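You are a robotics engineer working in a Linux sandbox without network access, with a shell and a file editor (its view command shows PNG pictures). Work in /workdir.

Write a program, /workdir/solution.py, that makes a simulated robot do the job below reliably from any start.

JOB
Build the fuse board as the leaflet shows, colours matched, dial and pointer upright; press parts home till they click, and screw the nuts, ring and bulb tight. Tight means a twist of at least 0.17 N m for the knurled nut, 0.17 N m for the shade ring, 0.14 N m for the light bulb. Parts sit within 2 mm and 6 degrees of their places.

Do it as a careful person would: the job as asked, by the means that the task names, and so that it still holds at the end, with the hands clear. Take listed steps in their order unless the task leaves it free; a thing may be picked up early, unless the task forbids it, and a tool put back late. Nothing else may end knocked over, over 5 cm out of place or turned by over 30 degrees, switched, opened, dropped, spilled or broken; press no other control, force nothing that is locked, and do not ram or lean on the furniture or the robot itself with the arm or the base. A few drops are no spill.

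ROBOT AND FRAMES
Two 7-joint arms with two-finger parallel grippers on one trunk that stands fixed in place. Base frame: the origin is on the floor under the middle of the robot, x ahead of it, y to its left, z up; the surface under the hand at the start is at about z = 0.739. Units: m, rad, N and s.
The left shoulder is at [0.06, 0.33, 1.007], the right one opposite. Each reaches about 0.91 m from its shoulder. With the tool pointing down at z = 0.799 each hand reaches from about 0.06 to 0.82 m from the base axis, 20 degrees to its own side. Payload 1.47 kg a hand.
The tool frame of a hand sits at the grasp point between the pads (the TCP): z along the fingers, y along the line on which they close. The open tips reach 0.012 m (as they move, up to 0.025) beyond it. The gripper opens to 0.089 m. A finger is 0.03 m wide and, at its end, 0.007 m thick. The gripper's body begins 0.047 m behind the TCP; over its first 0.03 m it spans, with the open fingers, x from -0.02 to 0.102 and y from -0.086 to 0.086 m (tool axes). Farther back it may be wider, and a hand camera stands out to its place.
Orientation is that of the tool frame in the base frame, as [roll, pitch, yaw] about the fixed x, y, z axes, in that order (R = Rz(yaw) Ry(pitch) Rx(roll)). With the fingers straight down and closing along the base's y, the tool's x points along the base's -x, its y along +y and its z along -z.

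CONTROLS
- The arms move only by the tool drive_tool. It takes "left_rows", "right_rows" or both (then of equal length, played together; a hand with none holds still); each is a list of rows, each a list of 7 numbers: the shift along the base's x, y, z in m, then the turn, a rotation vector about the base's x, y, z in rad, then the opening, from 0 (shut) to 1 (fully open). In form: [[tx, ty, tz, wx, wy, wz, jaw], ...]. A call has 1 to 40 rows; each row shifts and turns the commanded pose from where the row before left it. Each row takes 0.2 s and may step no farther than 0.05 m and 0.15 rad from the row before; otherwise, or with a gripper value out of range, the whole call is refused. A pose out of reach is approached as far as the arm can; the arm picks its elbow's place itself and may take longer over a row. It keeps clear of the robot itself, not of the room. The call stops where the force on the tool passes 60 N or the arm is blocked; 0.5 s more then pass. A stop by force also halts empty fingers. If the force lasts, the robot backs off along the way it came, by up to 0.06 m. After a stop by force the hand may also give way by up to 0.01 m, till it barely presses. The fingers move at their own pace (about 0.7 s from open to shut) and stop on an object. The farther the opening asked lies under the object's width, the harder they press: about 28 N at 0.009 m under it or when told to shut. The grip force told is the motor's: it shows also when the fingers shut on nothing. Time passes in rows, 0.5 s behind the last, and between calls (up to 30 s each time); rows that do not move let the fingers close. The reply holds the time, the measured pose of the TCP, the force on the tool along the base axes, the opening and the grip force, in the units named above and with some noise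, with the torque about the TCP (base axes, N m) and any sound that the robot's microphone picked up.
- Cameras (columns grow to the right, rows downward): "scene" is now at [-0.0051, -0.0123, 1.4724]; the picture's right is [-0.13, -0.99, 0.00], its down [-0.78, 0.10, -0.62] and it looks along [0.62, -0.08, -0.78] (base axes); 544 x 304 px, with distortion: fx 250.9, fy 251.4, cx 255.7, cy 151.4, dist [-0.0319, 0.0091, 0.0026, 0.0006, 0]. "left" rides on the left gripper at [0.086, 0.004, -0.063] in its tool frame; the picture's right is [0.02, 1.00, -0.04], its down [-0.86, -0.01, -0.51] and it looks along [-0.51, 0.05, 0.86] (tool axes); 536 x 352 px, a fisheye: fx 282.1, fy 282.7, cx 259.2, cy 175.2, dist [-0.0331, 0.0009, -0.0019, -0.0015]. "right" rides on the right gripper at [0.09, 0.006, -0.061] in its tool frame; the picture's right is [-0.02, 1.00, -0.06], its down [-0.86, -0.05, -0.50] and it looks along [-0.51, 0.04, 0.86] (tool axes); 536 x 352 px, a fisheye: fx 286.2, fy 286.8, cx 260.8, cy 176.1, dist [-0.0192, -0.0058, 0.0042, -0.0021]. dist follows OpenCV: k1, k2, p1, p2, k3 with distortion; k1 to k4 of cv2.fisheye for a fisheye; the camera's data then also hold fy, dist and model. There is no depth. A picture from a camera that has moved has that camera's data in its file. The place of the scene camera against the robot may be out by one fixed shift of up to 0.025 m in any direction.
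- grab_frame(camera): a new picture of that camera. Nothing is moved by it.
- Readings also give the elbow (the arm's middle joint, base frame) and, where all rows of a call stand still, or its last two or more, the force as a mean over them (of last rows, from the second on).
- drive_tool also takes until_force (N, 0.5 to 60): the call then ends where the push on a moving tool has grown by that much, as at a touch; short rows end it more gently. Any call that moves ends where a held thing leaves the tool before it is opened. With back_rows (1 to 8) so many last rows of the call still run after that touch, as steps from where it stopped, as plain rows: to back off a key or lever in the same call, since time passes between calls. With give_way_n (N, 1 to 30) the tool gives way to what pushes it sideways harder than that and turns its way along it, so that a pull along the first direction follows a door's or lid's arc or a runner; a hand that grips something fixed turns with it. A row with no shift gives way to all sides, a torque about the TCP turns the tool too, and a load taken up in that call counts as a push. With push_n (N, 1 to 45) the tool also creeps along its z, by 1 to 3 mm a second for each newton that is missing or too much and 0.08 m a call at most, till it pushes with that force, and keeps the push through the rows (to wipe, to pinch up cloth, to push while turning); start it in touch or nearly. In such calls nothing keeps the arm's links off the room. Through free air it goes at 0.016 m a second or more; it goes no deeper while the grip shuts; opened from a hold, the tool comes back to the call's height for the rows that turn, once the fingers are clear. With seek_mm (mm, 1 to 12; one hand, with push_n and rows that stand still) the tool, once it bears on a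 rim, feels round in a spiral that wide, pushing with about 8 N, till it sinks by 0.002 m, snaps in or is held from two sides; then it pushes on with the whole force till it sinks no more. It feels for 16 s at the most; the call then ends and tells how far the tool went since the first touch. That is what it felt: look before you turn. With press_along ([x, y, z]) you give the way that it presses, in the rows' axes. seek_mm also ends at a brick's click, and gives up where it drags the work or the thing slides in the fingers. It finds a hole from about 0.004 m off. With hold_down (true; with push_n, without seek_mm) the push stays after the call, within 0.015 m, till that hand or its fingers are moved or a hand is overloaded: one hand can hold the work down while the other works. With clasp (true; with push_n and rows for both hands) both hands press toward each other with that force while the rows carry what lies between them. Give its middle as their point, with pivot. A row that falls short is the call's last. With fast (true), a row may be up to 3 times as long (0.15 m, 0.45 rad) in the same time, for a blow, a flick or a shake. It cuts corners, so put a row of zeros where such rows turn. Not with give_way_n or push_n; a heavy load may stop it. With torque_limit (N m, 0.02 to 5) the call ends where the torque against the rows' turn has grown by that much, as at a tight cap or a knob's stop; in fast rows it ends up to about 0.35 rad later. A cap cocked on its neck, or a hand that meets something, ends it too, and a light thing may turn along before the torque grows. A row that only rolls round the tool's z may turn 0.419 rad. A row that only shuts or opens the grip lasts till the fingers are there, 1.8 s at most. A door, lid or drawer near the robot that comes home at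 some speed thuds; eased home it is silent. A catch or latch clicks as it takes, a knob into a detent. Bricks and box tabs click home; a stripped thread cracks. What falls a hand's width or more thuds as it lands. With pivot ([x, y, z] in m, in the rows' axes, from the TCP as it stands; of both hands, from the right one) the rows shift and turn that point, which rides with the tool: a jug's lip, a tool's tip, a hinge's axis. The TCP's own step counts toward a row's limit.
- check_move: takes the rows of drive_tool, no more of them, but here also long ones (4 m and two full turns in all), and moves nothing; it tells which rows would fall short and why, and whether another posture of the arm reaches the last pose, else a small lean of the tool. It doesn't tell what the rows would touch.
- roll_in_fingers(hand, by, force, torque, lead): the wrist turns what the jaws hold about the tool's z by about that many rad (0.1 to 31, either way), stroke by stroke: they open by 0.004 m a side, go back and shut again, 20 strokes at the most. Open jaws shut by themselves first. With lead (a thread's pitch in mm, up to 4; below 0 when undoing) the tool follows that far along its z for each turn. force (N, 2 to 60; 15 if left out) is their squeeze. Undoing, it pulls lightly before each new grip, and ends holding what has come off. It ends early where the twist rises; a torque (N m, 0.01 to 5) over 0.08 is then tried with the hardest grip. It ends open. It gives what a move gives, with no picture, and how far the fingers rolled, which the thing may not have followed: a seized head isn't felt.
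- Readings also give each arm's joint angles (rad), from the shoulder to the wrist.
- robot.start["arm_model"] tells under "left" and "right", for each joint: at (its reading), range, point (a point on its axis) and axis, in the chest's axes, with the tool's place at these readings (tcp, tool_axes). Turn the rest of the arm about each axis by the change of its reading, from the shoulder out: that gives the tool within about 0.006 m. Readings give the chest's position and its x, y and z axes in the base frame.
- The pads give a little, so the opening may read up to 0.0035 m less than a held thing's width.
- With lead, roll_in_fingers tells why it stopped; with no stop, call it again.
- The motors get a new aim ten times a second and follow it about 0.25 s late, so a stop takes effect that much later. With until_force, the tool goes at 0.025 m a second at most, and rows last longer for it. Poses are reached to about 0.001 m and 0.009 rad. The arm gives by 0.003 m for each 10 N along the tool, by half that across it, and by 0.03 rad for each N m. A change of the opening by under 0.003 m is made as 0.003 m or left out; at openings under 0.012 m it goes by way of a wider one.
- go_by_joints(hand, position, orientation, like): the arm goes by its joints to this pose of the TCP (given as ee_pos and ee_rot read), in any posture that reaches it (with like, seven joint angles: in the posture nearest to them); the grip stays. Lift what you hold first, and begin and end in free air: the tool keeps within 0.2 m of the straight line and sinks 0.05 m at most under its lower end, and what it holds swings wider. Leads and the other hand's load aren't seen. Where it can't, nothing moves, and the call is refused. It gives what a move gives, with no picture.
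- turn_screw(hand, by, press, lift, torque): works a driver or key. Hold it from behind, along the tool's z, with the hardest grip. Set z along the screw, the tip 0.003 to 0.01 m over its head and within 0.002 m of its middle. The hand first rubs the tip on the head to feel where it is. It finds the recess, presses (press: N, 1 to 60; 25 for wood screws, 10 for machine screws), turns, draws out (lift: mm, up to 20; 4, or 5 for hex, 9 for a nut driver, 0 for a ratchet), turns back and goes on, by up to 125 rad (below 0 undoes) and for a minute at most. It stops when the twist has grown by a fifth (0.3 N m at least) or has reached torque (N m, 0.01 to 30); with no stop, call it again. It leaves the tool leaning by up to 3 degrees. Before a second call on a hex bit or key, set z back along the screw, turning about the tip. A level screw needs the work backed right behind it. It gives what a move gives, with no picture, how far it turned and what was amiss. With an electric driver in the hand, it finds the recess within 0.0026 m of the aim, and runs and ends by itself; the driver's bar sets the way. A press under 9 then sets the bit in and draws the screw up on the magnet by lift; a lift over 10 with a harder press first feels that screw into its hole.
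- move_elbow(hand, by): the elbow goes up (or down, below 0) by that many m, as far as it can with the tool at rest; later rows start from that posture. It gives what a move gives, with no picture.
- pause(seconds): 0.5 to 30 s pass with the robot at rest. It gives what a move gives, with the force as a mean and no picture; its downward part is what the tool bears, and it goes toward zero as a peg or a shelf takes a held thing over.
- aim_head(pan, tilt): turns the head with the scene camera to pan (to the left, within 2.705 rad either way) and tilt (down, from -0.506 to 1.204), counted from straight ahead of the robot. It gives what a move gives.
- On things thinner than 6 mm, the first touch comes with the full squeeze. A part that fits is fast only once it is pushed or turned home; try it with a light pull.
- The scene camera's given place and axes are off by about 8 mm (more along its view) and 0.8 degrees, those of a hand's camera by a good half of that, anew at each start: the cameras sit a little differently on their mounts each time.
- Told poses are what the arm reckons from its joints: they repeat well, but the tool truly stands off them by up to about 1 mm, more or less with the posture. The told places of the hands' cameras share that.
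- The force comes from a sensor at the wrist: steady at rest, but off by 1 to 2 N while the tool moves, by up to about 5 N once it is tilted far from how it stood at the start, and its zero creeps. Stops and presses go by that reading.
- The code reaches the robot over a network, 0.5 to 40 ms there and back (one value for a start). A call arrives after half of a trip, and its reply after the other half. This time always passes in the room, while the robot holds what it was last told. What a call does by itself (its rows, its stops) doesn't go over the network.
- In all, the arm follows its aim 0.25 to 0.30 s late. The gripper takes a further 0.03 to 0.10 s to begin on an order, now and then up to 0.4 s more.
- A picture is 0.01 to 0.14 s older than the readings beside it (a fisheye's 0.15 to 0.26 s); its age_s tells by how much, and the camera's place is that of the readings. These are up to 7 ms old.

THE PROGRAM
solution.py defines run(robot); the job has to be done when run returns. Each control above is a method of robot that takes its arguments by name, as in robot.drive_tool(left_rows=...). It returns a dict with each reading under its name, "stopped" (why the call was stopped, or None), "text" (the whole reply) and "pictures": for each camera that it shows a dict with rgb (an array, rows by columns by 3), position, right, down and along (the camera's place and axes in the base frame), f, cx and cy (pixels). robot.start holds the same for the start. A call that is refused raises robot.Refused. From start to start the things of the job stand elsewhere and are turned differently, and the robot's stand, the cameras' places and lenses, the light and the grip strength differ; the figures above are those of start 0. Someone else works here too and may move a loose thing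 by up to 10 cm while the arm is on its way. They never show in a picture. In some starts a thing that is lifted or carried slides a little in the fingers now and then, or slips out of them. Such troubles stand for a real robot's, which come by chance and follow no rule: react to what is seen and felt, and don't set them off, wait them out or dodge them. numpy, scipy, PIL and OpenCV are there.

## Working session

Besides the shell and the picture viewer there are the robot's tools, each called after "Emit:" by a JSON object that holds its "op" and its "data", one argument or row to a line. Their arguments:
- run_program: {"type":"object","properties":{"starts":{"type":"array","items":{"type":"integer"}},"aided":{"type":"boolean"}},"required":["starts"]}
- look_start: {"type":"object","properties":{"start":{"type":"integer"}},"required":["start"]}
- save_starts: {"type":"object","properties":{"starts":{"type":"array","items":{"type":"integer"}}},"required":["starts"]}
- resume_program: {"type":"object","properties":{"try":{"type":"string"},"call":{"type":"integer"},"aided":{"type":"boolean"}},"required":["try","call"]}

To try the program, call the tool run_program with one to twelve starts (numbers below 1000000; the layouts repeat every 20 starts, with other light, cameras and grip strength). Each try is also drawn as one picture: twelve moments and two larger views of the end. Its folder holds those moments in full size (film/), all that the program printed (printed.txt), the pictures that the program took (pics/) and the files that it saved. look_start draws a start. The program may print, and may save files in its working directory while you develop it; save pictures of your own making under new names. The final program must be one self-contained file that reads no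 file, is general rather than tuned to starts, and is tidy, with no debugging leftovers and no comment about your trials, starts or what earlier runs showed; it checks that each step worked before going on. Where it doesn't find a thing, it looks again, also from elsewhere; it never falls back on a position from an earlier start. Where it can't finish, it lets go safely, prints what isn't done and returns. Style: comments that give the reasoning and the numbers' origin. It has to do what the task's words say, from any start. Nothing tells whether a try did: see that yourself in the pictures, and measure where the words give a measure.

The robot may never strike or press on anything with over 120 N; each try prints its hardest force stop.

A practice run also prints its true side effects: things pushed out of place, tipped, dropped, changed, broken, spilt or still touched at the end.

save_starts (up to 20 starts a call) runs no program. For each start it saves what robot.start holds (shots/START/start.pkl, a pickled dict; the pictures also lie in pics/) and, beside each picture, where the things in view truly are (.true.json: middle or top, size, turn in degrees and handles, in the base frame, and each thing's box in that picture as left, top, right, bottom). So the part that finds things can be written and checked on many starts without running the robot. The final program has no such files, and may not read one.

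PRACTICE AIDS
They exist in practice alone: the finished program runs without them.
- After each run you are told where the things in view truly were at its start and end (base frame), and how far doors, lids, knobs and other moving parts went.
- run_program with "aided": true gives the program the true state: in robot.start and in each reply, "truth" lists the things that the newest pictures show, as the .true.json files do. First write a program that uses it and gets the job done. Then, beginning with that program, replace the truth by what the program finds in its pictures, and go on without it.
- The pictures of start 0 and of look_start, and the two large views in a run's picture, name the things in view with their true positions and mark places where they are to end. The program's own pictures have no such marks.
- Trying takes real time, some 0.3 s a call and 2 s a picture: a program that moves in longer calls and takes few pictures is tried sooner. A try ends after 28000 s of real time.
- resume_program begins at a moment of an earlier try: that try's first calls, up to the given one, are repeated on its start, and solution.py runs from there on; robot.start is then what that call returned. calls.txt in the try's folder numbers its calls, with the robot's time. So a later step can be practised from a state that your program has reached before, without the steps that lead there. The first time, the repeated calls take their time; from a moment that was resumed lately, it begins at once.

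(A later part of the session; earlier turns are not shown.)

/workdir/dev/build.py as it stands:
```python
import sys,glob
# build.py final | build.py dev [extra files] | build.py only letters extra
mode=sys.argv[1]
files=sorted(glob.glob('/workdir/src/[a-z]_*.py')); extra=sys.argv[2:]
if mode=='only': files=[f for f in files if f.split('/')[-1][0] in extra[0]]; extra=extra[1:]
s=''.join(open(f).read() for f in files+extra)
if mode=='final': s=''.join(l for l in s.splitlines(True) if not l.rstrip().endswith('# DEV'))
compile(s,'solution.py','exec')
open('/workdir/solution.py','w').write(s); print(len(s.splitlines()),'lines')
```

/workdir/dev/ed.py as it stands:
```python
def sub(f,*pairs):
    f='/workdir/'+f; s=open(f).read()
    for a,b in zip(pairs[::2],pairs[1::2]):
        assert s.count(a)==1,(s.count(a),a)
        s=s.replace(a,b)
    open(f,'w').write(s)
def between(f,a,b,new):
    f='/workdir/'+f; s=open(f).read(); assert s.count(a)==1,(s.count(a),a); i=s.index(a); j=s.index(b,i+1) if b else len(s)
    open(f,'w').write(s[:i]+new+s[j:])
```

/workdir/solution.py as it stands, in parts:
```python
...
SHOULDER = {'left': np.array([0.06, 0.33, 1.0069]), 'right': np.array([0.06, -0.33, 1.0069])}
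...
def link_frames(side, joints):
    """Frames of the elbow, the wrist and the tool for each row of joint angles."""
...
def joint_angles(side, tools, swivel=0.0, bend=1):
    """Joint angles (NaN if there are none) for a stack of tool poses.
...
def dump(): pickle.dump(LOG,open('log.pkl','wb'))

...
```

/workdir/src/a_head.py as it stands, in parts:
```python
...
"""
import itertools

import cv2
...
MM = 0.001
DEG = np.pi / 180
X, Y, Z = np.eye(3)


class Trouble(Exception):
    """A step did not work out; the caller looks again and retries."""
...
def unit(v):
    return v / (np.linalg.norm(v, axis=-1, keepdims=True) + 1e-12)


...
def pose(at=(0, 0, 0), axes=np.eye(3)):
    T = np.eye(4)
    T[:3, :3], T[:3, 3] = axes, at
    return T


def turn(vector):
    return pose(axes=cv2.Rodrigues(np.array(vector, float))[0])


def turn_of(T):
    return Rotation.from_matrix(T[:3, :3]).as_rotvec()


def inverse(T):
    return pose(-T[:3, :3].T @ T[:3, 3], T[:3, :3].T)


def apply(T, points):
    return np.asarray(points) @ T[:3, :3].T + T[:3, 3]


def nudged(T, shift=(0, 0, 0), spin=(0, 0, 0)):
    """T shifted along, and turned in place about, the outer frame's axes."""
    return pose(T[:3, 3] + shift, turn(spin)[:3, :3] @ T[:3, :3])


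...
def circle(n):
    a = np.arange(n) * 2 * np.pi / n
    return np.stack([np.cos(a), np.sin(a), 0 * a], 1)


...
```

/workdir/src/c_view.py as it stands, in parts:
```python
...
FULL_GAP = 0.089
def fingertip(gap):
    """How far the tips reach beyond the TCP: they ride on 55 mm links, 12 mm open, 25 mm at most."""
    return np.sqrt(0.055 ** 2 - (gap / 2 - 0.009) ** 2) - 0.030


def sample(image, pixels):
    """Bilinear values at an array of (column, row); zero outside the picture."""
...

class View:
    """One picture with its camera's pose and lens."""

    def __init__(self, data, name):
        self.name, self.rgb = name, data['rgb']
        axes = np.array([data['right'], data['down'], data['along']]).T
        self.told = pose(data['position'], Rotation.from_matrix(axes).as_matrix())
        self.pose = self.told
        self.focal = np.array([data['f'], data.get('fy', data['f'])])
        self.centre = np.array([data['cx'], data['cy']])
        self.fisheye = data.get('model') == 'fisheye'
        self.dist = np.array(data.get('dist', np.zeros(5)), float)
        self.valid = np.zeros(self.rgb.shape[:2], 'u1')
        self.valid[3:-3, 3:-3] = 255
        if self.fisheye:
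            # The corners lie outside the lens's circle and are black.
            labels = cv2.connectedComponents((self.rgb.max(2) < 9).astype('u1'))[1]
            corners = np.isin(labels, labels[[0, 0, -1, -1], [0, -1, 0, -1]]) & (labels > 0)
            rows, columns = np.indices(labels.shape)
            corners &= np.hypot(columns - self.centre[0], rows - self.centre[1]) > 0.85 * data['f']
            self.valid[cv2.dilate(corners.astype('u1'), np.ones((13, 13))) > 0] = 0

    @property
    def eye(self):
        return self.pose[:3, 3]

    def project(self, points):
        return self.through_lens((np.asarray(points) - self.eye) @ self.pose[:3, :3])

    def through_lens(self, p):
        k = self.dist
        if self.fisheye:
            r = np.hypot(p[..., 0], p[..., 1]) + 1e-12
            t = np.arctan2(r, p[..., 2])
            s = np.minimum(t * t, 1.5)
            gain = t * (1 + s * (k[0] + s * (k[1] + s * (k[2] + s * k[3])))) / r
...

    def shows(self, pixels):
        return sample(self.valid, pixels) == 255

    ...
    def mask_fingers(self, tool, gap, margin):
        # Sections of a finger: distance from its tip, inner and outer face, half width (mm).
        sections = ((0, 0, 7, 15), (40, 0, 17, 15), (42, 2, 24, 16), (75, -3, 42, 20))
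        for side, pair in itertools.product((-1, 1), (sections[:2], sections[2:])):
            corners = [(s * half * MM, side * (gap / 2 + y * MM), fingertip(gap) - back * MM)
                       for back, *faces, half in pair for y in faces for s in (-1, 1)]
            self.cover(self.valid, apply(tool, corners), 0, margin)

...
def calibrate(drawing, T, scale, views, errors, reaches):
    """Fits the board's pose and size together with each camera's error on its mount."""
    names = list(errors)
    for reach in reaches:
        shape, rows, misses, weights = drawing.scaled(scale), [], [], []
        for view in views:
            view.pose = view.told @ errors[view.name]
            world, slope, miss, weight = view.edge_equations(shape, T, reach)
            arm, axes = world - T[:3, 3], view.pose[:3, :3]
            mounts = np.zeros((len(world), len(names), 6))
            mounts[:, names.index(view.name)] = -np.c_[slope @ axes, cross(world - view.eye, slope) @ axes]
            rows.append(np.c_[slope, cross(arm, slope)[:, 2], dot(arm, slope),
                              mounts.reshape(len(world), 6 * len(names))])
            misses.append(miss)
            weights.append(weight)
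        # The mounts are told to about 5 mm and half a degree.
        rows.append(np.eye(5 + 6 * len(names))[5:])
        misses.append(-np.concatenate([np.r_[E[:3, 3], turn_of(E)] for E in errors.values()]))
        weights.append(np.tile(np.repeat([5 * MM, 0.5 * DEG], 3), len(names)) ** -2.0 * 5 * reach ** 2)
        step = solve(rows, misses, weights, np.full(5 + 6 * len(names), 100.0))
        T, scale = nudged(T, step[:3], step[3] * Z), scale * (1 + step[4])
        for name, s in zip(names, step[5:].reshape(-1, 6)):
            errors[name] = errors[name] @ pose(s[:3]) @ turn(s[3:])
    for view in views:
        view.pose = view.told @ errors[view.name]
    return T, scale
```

View /workdir/v/a.png

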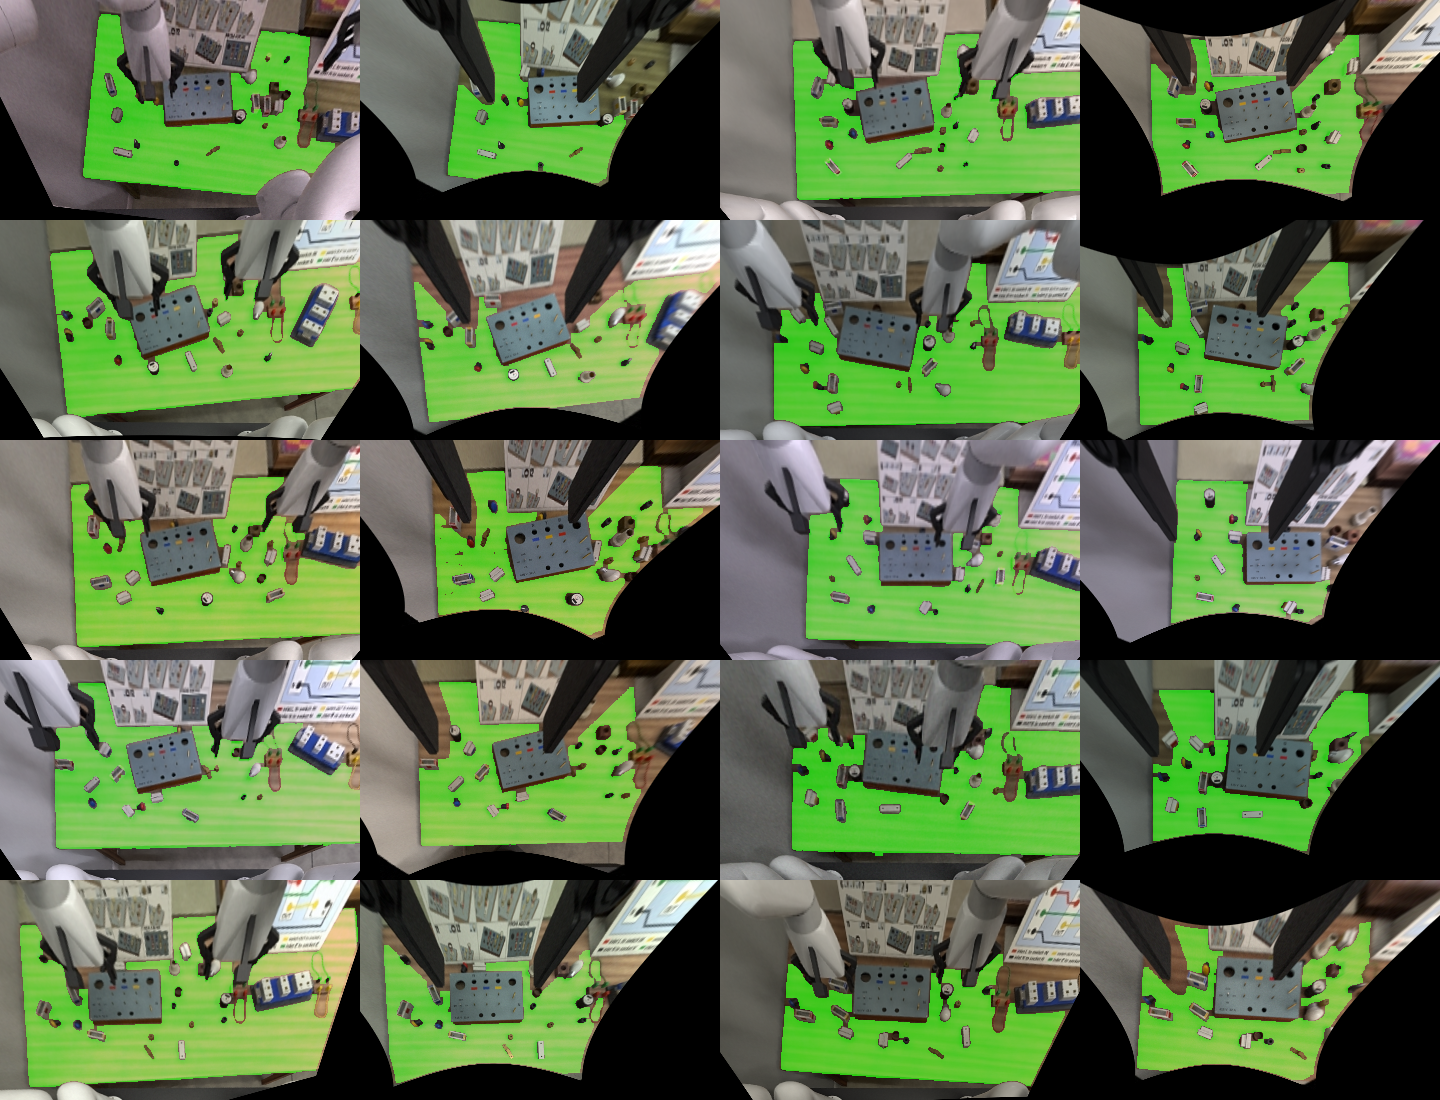

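```bash
cd /workdir/dev; python3 - <<'E'
from ed import *
between('src/c_view.py','class View:','    @property\n    def eye','''class View:
    """One picture of a hand's camera, with the camera's pose and its fisheye lens."""

    def __init__(self, data, side):
        self.side, self.rgb = side, data['rgb']
        axes = np.array([data['right'], data['down'], data['along']]).T
        self.told = self.pose = pose(data['position'], Rotation.from_matrix(axes).as_matrix())
        self.focal, self.centre = np.array([data['f'], data['fy']]), np.array([data['cx'], data['cy']])
        self.dist = data['dist']
        # Redness, yellowness and brightness, as logarithms: shade then changes only the last.
        logs = np.log(cv2.GaussianBlur(self.rgb.astype('f4'), (0, 0), 0.8) + 6)
        self.tones = cv2.transform(logs, np.array([[1, -1, 0], [0, 1, -1], [1 / 3, 1 / 3, 1 / 3]]))
        self.valid = np.zeros(self.rgb.shape[:2], 'u1')
        self.valid[3:-3, 3:-3] = 255
        # The corners lie outside the lens's circle and are black.
        labels = cv2.connectedComponents((self.rgb.max(2) < 9).astype('u1'))[1]
        corners = np.isin(labels, labels[[0, 0, -1, -1], [0, -1, 0, -1]]) & (labels > 0)
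        rows, columns = np.indices(labels.shape)
        corners &= np.hypot(columns - self.centre[0], rows - self.centre[1]) > 0.85 * data['f']
        self.valid[cv2.dilate(corners.astype('u1'), np.ones((13, 13))) > 0] = 0

''')
between('src/c_view.py','    def project(self, points):','    def shows','''    def project(self, points):
        p, k = (np.asarray(points) - self.eye) @ self.pose[:3, :3], self.dist
        r = np.hypot(p[..., 0], p[..., 1]) + 1e-12
        t = np.arctan2(r, p[..., 2])
        s = np.minimum(t * t, 1.5)
        gain = t * (1 + s * (k[0] + s * (k[1] + s * (k[2] + s * k[3])))) / r
        return p[..., :2] * gain[..., None] * self.focal + self.centre

''')
s=open('/workdir/src/c_view.py').read().replace('view.name','view.side'); open('/workdir/src/c_view.py','w').write(s)
E
cd ..; cat > src/e_bench.py <<'E'


# ---------------------------------------------------------------------------------------------
# The room that the arms have: a height map of the bench, the wall on its left, the other arm.

CELL = 2.5 * MM
MAP_CORNER, MAP_SIZE = np.array([0.1, -0.85]), (420, 680)
TALLEST = 0.30      # the leaflet

# Balls that hold the left arm's links, as (x, y, z, radius) in the frames of the elbow, the wrist
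# and the tool; measured in the head's pictures. The right arm is their mirror image.
ELBOW_BALLS = np.array([(0, 0, 0, 0.065), (0, 0.08, 0, 0.065), (-0.07, 0.08, 0.02, 0.07),
                        (-0.078, 0.03, 0.11, 0.06), (-0.078, 0, 0.2, 0.05), (-0.078, -0.02, 0.28, 0.06)])
WRIST_BALLS = np.array([(0, -0.02, 0, 0.06), (0, 0.05, -0.03, 0.06), (-0.06, 0.035, -0.03, 0.06),
                        (-0.076, 0, 0.02, 0.05), (-0.076, 0, 0.07, 0.045)])
HAND_BALLS = np.array([(0, 0, -0.1, 0.075), (0.075, 0, -0.07, 0.045), (0, 0, -0.02, 0.06)])


def disc(radius):
    return cv2.getStructuringElement(cv2.MORPH_ELLIPSE, (2 * radius + 1, 2 * radius + 1))


def carried(frames, points):
    """The points as each of a stack of frames carries them."""
    return points @ frames[:, :3, :3].transpose(0, 2, 1) + frames[:, None, :3, 3]


def finger_points(gap):
    # Sections of a finger: distance from its tip, thickness, half width (mm).
    sections = ((0, 7, 15), (8, 9, 15), (16, 11, 15), (27, 14, 15), (42, 22, 16), (58, 33, 18), (75, 42, 20))
    return np.array([(x * half * MM, side * (gap / 2 + y * MM), fingertip(gap) - back * MM)
                     for back, thickness, half in sections for y in (0, thickness)
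                     for x in (-1, -0.5, 0, 0.5, 1) for side in (-1, 1)])


# Points 8 mm inside the gripper's body and its camera.
BODY_POINTS = np.vstack([circle(12) * (0.032, 0.047, 0) + z * Z for z in (-0.06, -0.09, -0.12, -0.15)]
                        + list(itertools.product((0.055, 0.075, 0.096), (-0.015, 0.015), (-0.055, -0.1))))


def arm_balls(side, joints):
    """Centres (for each posture) and radii of the arm's balls; the hand's three come last."""
    frames, mirror = link_frames(side, joints), (1, 1 if side == 'left' else -1, 1)
    balls = (ELBOW_BALLS, WRIST_BALLS, HAND_BALLS)
    return (np.concatenate([carried(T, b[:, :3] * mirror) for T, b in zip(frames, balls)], 1),
            np.vstack(balls)[:, 3])


class Bench:
    def __init__(self):
        self.top = 0.739        # as the task tells it, till it is measured
        self.wall = None        # normal and offset
        self.wood = {}          # the wood's tones in each camera
        self.clear = np.full(MAP_SIZE, TALLEST, 'f4')       # the least height seen through
        self.maps = None

    def places(self, cells, height=0.0):
        return np.insert(MAP_CORNER + cells * CELL, 2, self.top + height, axis=-1)

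    def cells(self, points):
        return ((points[..., :2] - MAP_CORNER) / CELL).round().astype('i4').clip(0, np.subtract(MAP_SIZE, 1))

    def grid(self, stride, height=0.0):
        return self.places(np.moveaxis(np.indices(MAP_SIZE)[:, ::stride, ::stride], 0, -1), height)

    def learn_wood(self, views):
        """Most of the bench before the robot is bare, and wood is warmer than what lies on it."""
        near = self.grid(3)
        near = near[(np.abs(near[..., :2] - (0.45, -0.05)) < (0.12, 0.4)).all(2)]
        for side in {view.side for view in views}:
            tones = np.vstack([sample(v.tones, v.project(near))[v.shows(v.project(near))]
                               for v in views if v.side == side])
            warmth = tones[:, 0] + tones[:, 1]
            wood = np.median(tones[warmth > np.median(warmth)], 0)
            for _ in range(3):
                wood = np.median(tones[np.linalg.norm((tones - wood)[:, :2], axis=1) < 0.12], 0)
            self.wood[side] = wood

    def bare(self, view):
        """The pixels that show bare wood: its hue, no edge, and part of a large patch."""
        hue = np.linalg.norm((view.tones - self.wood[view.side])[..., :2], axis=2)
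        slope = np.sqrt(sum(cv2.Sobel(view.tones, -1, i, 1 - i) ** 2 for i in (0, 1)).sum(2)) / 8
        mask = ((cv2.blur(hue, (3, 3)) < 0.11) & (slope < 0.055) & (view.valid > 0)).astype('u1')
        _, labels, stats, _ = cv2.connectedComponentsWithStats(cv2.morphologyEx(mask, cv2.MORPH_OPEN, disc(2)))
        return ((labels > 0) & (stats[labels, cv2.CC_STAT_AREA] > 400)).astype('u1')

    def carve(self, view):
        """Where bare wood shows through a place, nothing stands that high."""
        bare = self.bare(view)
        for height in (0, 0.015, 0.03, 0.045, 0.06, 0.08):
            cells = np.argwhere(self.clear > height + MM)
            cells = cells[np.abs(cells - self.cells(view.eye)).max(1) < 0.6 / CELL]
            seen = sample(bare, view.project(self.places(cells, height))) > 0
            self.clear[tuple(cells[seen].T)] = height

    def find_wall(self):
        """The wall runs along the wood's left edge, some 2 cm beyond it."""
        wood = cv2.morphologyEx((self.clear == 0).astype('u1'), cv2.MORPH_OPEN, disc(4))
        rows = np.flatnonzero(wood.any(1))[::2]
        edge = self.places(np.c_[rows, MAP_SIZE[1] - 1 - wood[rows, ::-1].argmax(1)])
        normals = circle(720)[130:231]
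        offsets = normals @ edge.T
        beyond = offsets[:, None, :] - offsets[:, :, None]
        support = (np.exp(-(beyond / (5 * MM)) ** 2) - 2 * (beyond > 12 * MM)).sum(2)
        i, j = np.unravel_index(support.argmax(), support.shape)
        self.wall = normals[i], max(offsets[i, j], normals[i] @ SHOULDER['left'] + 0.1) + 0.015

    def stamp(self, things):
        heights = np.zeros(MAP_SIZE, 'f4')
        pieces = [apply(T, corners) for shape, T in things for corners in shape.corners]
        for points in sorted(pieces, key=lambda p: p[:, 2].max()):
            outline = cv2.convexHull(self.cells(points)[:, ::-1].astype('i4'))
            cv2.fillConvexPoly(heights, outline, points[:, 2].max() - self.top)
        return heights

    def furnish(self, things):
        """Makes the height maps, widened for fingers, gripper and arm, with these (shape, pose)."""
        known = self.stamp(things)
        self.clear[cv2.dilate(known, disc(5)) > 0] = 0
        # What was never seen through is taken to rise from its outline as steeply as the leaflet.
        inside = cv2.distanceTransform((self.clear > 0).astype('u1'), cv2.DIST_L2, 3) * CELL
        fine = cv2.dilate(np.maximum(known, np.minimum(self.clear, 0.05 + 1.7 * inside)), disc(1))
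        self.maps = fine, cv2.dilate(fine, disc(4)), cv2.dilate(fine, disc(4), iterations=5)

    def headroom(self, points, level):
        cells = self.cells(points)
        over = points[..., 2] - self.top - self.maps[level][cells[..., 0], cells[..., 1]]
        return np.minimum(over, self.wall[1] - points @ self.wall[0])

    def hand_room(self, tools, gap, level=0):
        """The least clearance of the gripper at each of these poses."""
        return np.minimum(self.headroom(carried(tools, finger_points(gap)), level).min(1),
                          self.headroom(carried(tools, BODY_POINTS), 1).min(1) - 11 * MM)

    def arm_room(self, arm, joints):
        """The least clearance of the links, for each posture, to the room and the rest of the robot."""
        centres, radii = arm_balls(arm.side, joints)
        room = (self.headroom(centres[:, :-3], 2) - radii[:-3]).min(1)
        others, sizes = arm_balls(arm.other.side, arm.other.joints)
        posts = [SHOULDER[side] - drop * Z for side in SHOULDER for drop in (0, 0.1, 0.2)]
        others, sizes = np.vstack([others[0], posts]), np.r_[sizes + 0.02, np.full(6, 0.085)]
        apart = np.linalg.norm(centres[:, :, None] - others, axis=3) - radii[:, None] - sizes
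        return np.minimum(room, apart.min((1, 2)))
E
cat > src/f_arm.py <<'E'


# ---------------------------------------------------------------------------------------------
# Moving one arm.

def tool_down(yaw, lean=0.0):
    """The tool pointing down with its camera towards yaw, its fingers leaning to that side."""
    return turn(yaw * Z) @ turn(np.pi * X) @ turn(lean * Y)


class Arm:
    def __init__(self, robot, side, bench):
        self.robot, self.side, self.bench, self.other = robot, side, bench, None
        # The left elbow has to lean away from the wall.
        self.swivels = (0.3, 0.7, 1.1) if side == 'left' else (0.0,)
        self.jaw, self.camera_error = 1.0, np.eye(4)
        self.read(robot.start)
        self.camera = inverse(self.tool) @ self.view(robot.start).told

    def read(self, reply):
        def value(name):
            return np.array(reply[f'{self.side}_{name}'])

        self.tool = pose(value('ee_pos'), Rotation.from_euler('xyz', value('ee_rot')).as_matrix())
        self.joints, self.gap, self.force = value('joint angles'), value('finger_gap'), value('ft_force')
        self.stopped, self.text = reply.get('stopped'), reply.get('text', '')
        self.reply = reply  # DEV

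    def call(self, control, **arguments):
        try:
            self.read(getattr(self.robot, control)(**arguments))
        except self.robot.Refused as refusal:
            raise Trouble(f'{control} was refused: {refusal}') from None
        log_call(self, control, arguments)  # DEV

    def view(self, reply):
        view = View(reply['pictures'][self.side], self.side)
        view.pose = view.told @ self.camera_error
        view.tool, view.gap = self.tool, self.gap
        view.mask_fingers(self.tool, self.gap, 5)
        return view

    def look(self):
        # A picture is up to 0.26 s old, so the arm has to stand first.
        self.drive()
        reply = self.robot.grab_frame(camera=self.side)
        log_picture(self, reply)  # DEV
        return self.view(reply)

    def drive(self, shift=(0, 0, 0), spin=(0, 0, 0), gap=None, step=0.03, rows=1, **options):
        """A straight move in equal rows."""
        if gap is not None:
            self.jaw = float(np.clip(gap / FULL_GAP, 0, 1))
        rows = int(max(rows, np.ceil(np.linalg.norm(shift) / step), np.ceil(np.linalg.norm(spin) / 0.1)))
        row = [*map(float, np.r_[shift, spin] / rows), self.jaw]
        self.call('drive_tool', **{self.side + '_rows': [row] * rows}, **options)

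    def move(self, goal, **options):
        self.drive(goal[:3, 3] - self.tool[:3, 3], turn_of(goal @ inverse(self.tool)), **options)

    def postures(self, tools):
        """Joint angles that reach each pose with the links clear; NaN where there are none."""
        joints = np.full((len(tools), 7), np.nan)
        for bend, swivel in itertools.product((1, -1), self.swivels):
            wanted = np.flatnonzero(np.isnan(joints[:, 0]))
            found = joint_angles(self.side, tools[wanted], swivel, bend)
            # With a nearly straight wrist, a short move of the tool would whirl the forearm.
            good = np.abs(found[:, 5]) > 0.2
            good[good] = self.bench.arm_room(self, found[good]) > 0
            joints[wanted[good]] = found[good]
        return joints

    def way_is_clear(self, start, end, load):
        joints = np.linspace(start, end, 3 + int(np.abs(end - start).max() / 0.06))
        tools = link_frames(self.side, joints)[2]
        rooms = [self.bench.arm_room(self, joints), self.bench.hand_room(tools, self.gap, 1) - 0.012]
        if load is not None:
            rooms.append(self.bench.headroom(carried(tools, load), 1).min(1) - 0.012)
        # An end that is already tight may be left, or reached, without coming any closer.
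        free = all(room.min() > min(0, room[0], room[-1]) - 2 * MM for room in rooms)
        path = tools[:, :3, 3]
        line = np.linspace(path[0], path[-1], 20)
        astray = np.linalg.norm(path[:, None] - line, axis=2).min(1).max()
        return free and astray < 0.18 and path[:, 2].min() > line[:, 2].min() - 0.04

    def travel(self, joints, load=None):
        """Goes to a posture by the joints, over as few and as low way points as keep it clear.

        load: points of a held part, in the tool's frame.
        """
        start, stops = self.joints, []
        goal = link_frames(self.side, joints)[2][0]
        if not self.way_is_clear(start, joints, load):
            halfway = link_frames(self.side, (start + joints) / 2)[2][0]
            ready = pose(SHOULDER[self.side] * (1, 0.5, 1) + (0.36, 0, 0.03))
            tools = [nudged(T, lift * Z + back * unit(SHOULDER[self.side] - T[:3, 3]))
                     for lift, back in ((0.03, 0), (0.06, 0), (0.1, 0.02), (0.17, 0.08))
                     for T in (halfway, self.tool, goal)]
            ways = self.postures(np.array(tools + [ready @ tool_down(yaw) for yaw in (0, -1.6, 1.6)]))
            ways = [(start + joints) / 2, *ways[~np.isnan(ways[:, 0])]]
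            ways = [q for q in ways if self.stands_clear(q, load)]
            firsts = [q for q in ways if self.way_is_clear(start, q, load)]
            lasts = [q for q in ways if self.way_is_clear(q, joints, load)]
            routes = itertools.chain(([a] for a in firsts for b in lasts if a is b),
                                     ([a, b] for a in firsts for b in lasts if self.way_is_clear(a, b, load)))
            stops = next(routes, None)
            if stops is None:
                raise Trouble('no clear way')
        for q in [*stops, joints]:
            T = link_frames(self.side, q)[2][0]
            self.call('go_by_joints', hand=self.side, position=T[:3, 3].tolist(), like=q.tolist(),
                      orientation=Rotation.from_matrix(T[:3, :3]).as_euler('xyz').tolist())
            if self.stopped:
                raise Trouble(f'the way was cut short: {self.stopped}')

    def stands_clear(self, joints, load):
        tool = link_frames(self.side, joints)[2]
        return (self.bench.arm_room(self, joints)[0] > 0 and self.bench.hand_room(tool, self.gap, 1)[0] > 0.012
                and (load is None or self.bench.headroom(carried(tool, load), 1).min() > 0.012))

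    def go_to_best(self, tools, costs):
        """Goes to the cheapest of these poses that it can, counting the joints' way as a cost."""
        joints = self.postures(tools)
        costs = costs + 0.04 * np.abs(joints - self.joints).max(1)
        costs[np.isnan(costs) | (self.bench.hand_room(tools, FULL_GAP, 1) < 0.02)] = np.inf
        for i in np.argsort(costs)[:min(6, np.isfinite(costs).sum())]:
            with contextlib.suppress(Trouble):
                return self.travel(joints[i])
        raise Trouble('no pose within reach')

    def park(self):
        """Draws the hand back before its own shoulder, out of the other's way."""
        side = np.sign(SHOULDER[self.side][1])
        places = [(0.3, side * y, 1.08) for y in (0.48, 0.42, 0.36, 0.3, 0.24)]
        if np.linalg.norm(self.tool[:3, 3] - places, axis=1).min() > 0.01:
            self.go_to_best(np.array([pose(at) @ tool_down(0) for at in places]), np.arange(5.0))

    def look_at(self, point, span, jitter=0.0):
        """A picture of a point, from as steeply above and as near to span away as the arm can."""
        tools, costs = [], []
        outward = np.arctan2(*(point - SHOULDER[self.side])[1::-1])
        for slant, yaw in [(0, 0), *itertools.product((0.2, 0.4, 0.6, 0.8), (-0.5, 0, 0.5))]:
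            sight = pose(point) @ tool_down(outward + yaw, slant)
            for roll, farther in itertools.product(np.arange(-3, 5) * np.pi / 4, (0, 0.04, 0.08, 0.13)):
                # The picture's up is the tool's x.
                tools.append(sight @ pose(-(span + farther) * Z) @ turn((roll + np.pi / 2) * Z))
                costs.append(slant ** 2 + 3 * farther + 0.02 * abs(roll))
        costs = np.array(costs) + jitter * CHANCE.random(len(costs))
        self.go_to_best(np.array(tools) @ inverse(self.camera), costs)
        return self.look()
E
cd dev; python3 - <<'E'
from ed import *
sub('src/a_head.py','import itertools\n','import contextlib\nimport itertools\n','X, Y, Z = np.eye(3)\n','X, Y, Z = np.eye(3)\nCHANCE = np.random.default_rng(0)       # varies a retry\n')
E
cat > dev_log.py <<'E'


import pickle, time, os
np.set_printoptions(precision=4, suppress=True, linewidth=200)
PLAIN = ('clock', 'left_', 'right_', 'chest', 'head pan', 'left joints', 'right joints', 'stops so far', 'stopped in row', 'hardest press')
T0 = time.time()
NPIC = [0]
def say(*a):
    print('   ', *a, flush=True)
def log_call(arm, control, k):
    rep = arm.reply
    extra = [l for l in rep['text'].split('\n') if not l.startswith(PLAIN)]
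    opts = {a: b for a, b in k.items() if a not in ('left_rows', 'right_rows', 'hand', 'position', 'orientation', 'like')}
    rows = k.get(arm.side + '_rows')
    if rows: opts['d'] = (np.array(rows)[:, :3].sum(0) / MM).round(1).tolist()
    if 'like' in k and np.abs(arm.joints - k['like']).max() > 0.1: opts['DQ'] = (arm.joints - k['like']).round(2).tolist()
    stop = (rep['stopped'] or '').split(';')[0].replace('the force on the tool changed by as much as was asked', 'FORCE')
    print('%6.1f' % rep['clock'], arm.side[0], control[:5], *['%s=%s' % o for o in opts.items()], (arm.tool[:3, 3] / MM).round(1).tolist(), 'F', rep[arm.side + '_ft_force'],
          'g%.1f' % (arm.gap / MM), stop, *extra, flush=True)
def log_picture(arm, reply):
    with open('log.pkl', 'ab') as f:
        pickle.dump((arm.side, reply, arm.reply, arm.camera_error), f)
    say('picture', NPIC[0], 'real %.0f cpu %.0f' % (time.time() - T0, time.process_time())); NPIC[0] += 1
    arm.truth = reply.get('truth', [])
E
cat > x2.py <<'E'

def run(robot):
    bench=Bench(); L,R=arms=[Arm(robot,s,bench) for s in ('left','right')]; L.other,R.other=R,L
    for a in arms: log_picture(a,robot.start)
    views=[a.view(robot.start) for a in arms]
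    bench.learn_wood(views)
    for v in views: bench.carve(v)
    bench.find_wall(); bench.furnish([]); say('wall',bench.wall)
    R.park()
    for a,ys in ((L,(.08,.29,.5)),(R,(-.07,-.27,-.47))):
        for x,y in [(.40,y) for y in ys[::-1]]+[(.72,y) for y in ys]:
            p=np.array([x,y,bench.top])
            if bench.wall[1]-p@bench.wall[0]<0.03: continue
            try: v=a.look_at(p,.32)
            except Trouble as e: say('TROUBLE',p,e); continue
            say(p,v.eye,a.joints)
            bench.carve(v); bench.find_wall(); bench.furnish([])
        B=[t for t in robot.start['truth'] if t['name']=='fuse board'][0]['centre']
        for yaw in (-1.9,1.9):
            tools=np.array([pose((B[0]-dx,B[1],bench.top+h))@tool_down(yaw+dy) for dx in (.05,.1,.15) for h in (.17,.22,.27,.33) for dy in (0,-.4,.4)])
            try: a.go_to_best(tools,tools[:,2,3]*10); a.look()
            except Trouble as e: say('TROUBLE',e)
        q=a.joints; a.drive((-.03,0,.03)); a.drive((.03,0,-.03)); say('drift',q,a.joints-q)
        a.park()
    say('wall',bench.wall); print('\n'*2500)
E
cd ..; python3 dev/build.py dev dev/dev_log.py dev/x2.py
cat > dev/fake.py <<'E'
# kinematic stand-in for the robot: checks planning only
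exec(open('/workdir/solution.py').read())
class Fake:
    class Refused(Exception): pass
    def __init__(s,n):
        s.start=pickle.load(open(f'/workdir/shots/{n}/start.pkl','rb')); s.start['truth']=json.load(open(f'/workdir/shots/{n}/pics/000_scene.true.json'))['things']; s.rep=dict(s.start,stopped=None,text=''); s.n=0
    def go_by_joints(s,hand,position,orientation,like):
        s.n+=1; s.rep=dict(s.rep); s.rep.update({hand+'_ee_pos':position,hand+'_ee_rot':orientation,hand+'_joint angles':like}); return s.rep
    def drive_tool(s,**k): return s.rep
    def grab_frame(s,camera): return s.start
E
cat > t.py <<'E'
import json,os
os.environ['OPENBLAS_NUM_THREADS']='1'
exec(open('dev/fake.py').read())
log_picture=lambda *a:0; log_call=lambda *a:0
import builtins
for n in range(0,20):
    say=lambda *a: builtins.print('  ',*a) if (n==5 or (isinstance(a[0],str) and a[0]=='TROUBLE')) else 0
    print=lambda *a,**k:0
    t=time.process_time(); r=Fake(n)
    try: run(r)
    except Trouble as e: builtins.print('FAIL',e)
    builtins.print(n,r.n,round(time.process_time()-t,1))
E
python3 t.py
```

```text
925 lines
0 21 1.6
1 21 1.5
2 23 1.6
3 24 1.8
4 21 1.6
   wall (array([0.0349, 0.9994, 0.    ]), np.float64(0.4626002718232541))
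   [0.4   0.29  0.739] [0.3343 0.1969 1.1393] [-0.3255 -1.1975  0.5162  3.0405  0.8241  0.7335 -0.6644]
   [0.4   0.08  0.739] [0.3343 0.1969 1.1393] [-0.1531 -0.8551  0.824   2.7838  1.1444  0.6202 -0.9147]
   [0.72  0.08  0.739] [0.3343 0.1969 1.1393] [ 1.0073  0.4547 -0.7125  1.8351  0.6628  0.3956 -0.5604]
   [0.72  0.29  0.739] [0.3343 0.1969 1.1393] [ 0.9543  0.3631 -0.9326  2.0174  0.7296  0.3537 -0.6285]
   drift [ 1.377   0.4826 -0.6565  1.6743  0.3241  1.096   2.1257] [0. 0. 0. 0. 0. 0. 0.]
   [ 0.4   -0.47   0.739] [ 0.3434 -0.1733  1.0919] [-0.7552 -0.5975  0.      2.695   0.6444  0.9724 -1.5421]
   [ 0.4   -0.27   0.739] [ 0.3434 -0.1733  1.0919] [-0.2293 -0.689   0.      2.7494  0.6289  1.0226 -1.5488]
   [ 0.4   -0.07   0.739] [ 0.3434 -0.1733  1.0919] [ 0.3644 -0.3711  0.      2.5318  0.6756  0.8829 -1.5267]
   [ 0.72  -0.07   0.739] [ 0.3434 -0.1733  1.0919] [ 0.3679  0.2806  0.      1.6878  0.1103  0.6328 -0.1178]
   [ 0.72  -0.27   0.739] [ 0.3434 -0.1733  1.0919] [-0.0844  0.3771 -0.      1.6871  0.6244  0.9008 -1.3523]
   [ 0.72  -0.47   0.739] [ 0.3434 -0.1733  1.0919] [-0.3818  0.4168 -0.      1.6302  0.6164  0.9136 -1.3375]
   drift [ 0.545   0.0082  0.      2.2062 -0.      0.9271 -0.955 ] [0. 0. 0. 0. 0. 0. 0.]
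   wall (array([0.0349, 0.9994, 0.    ]), np.float64(0.4626002718232541))
5 23 1.6
6 22 1.5
7 22 1.6
   TROUBLE no pose within reach
   TROUBLE no pose within reach
8 19 1.4
9 21 1.6
10 21 1.5
11 22 1.5
12 23 1.7
13 26 1.8
14 21 1.5
15 19 1.3
16 20 1.3
17 21 1.4
18 22 1.5
19 25 1.9
```

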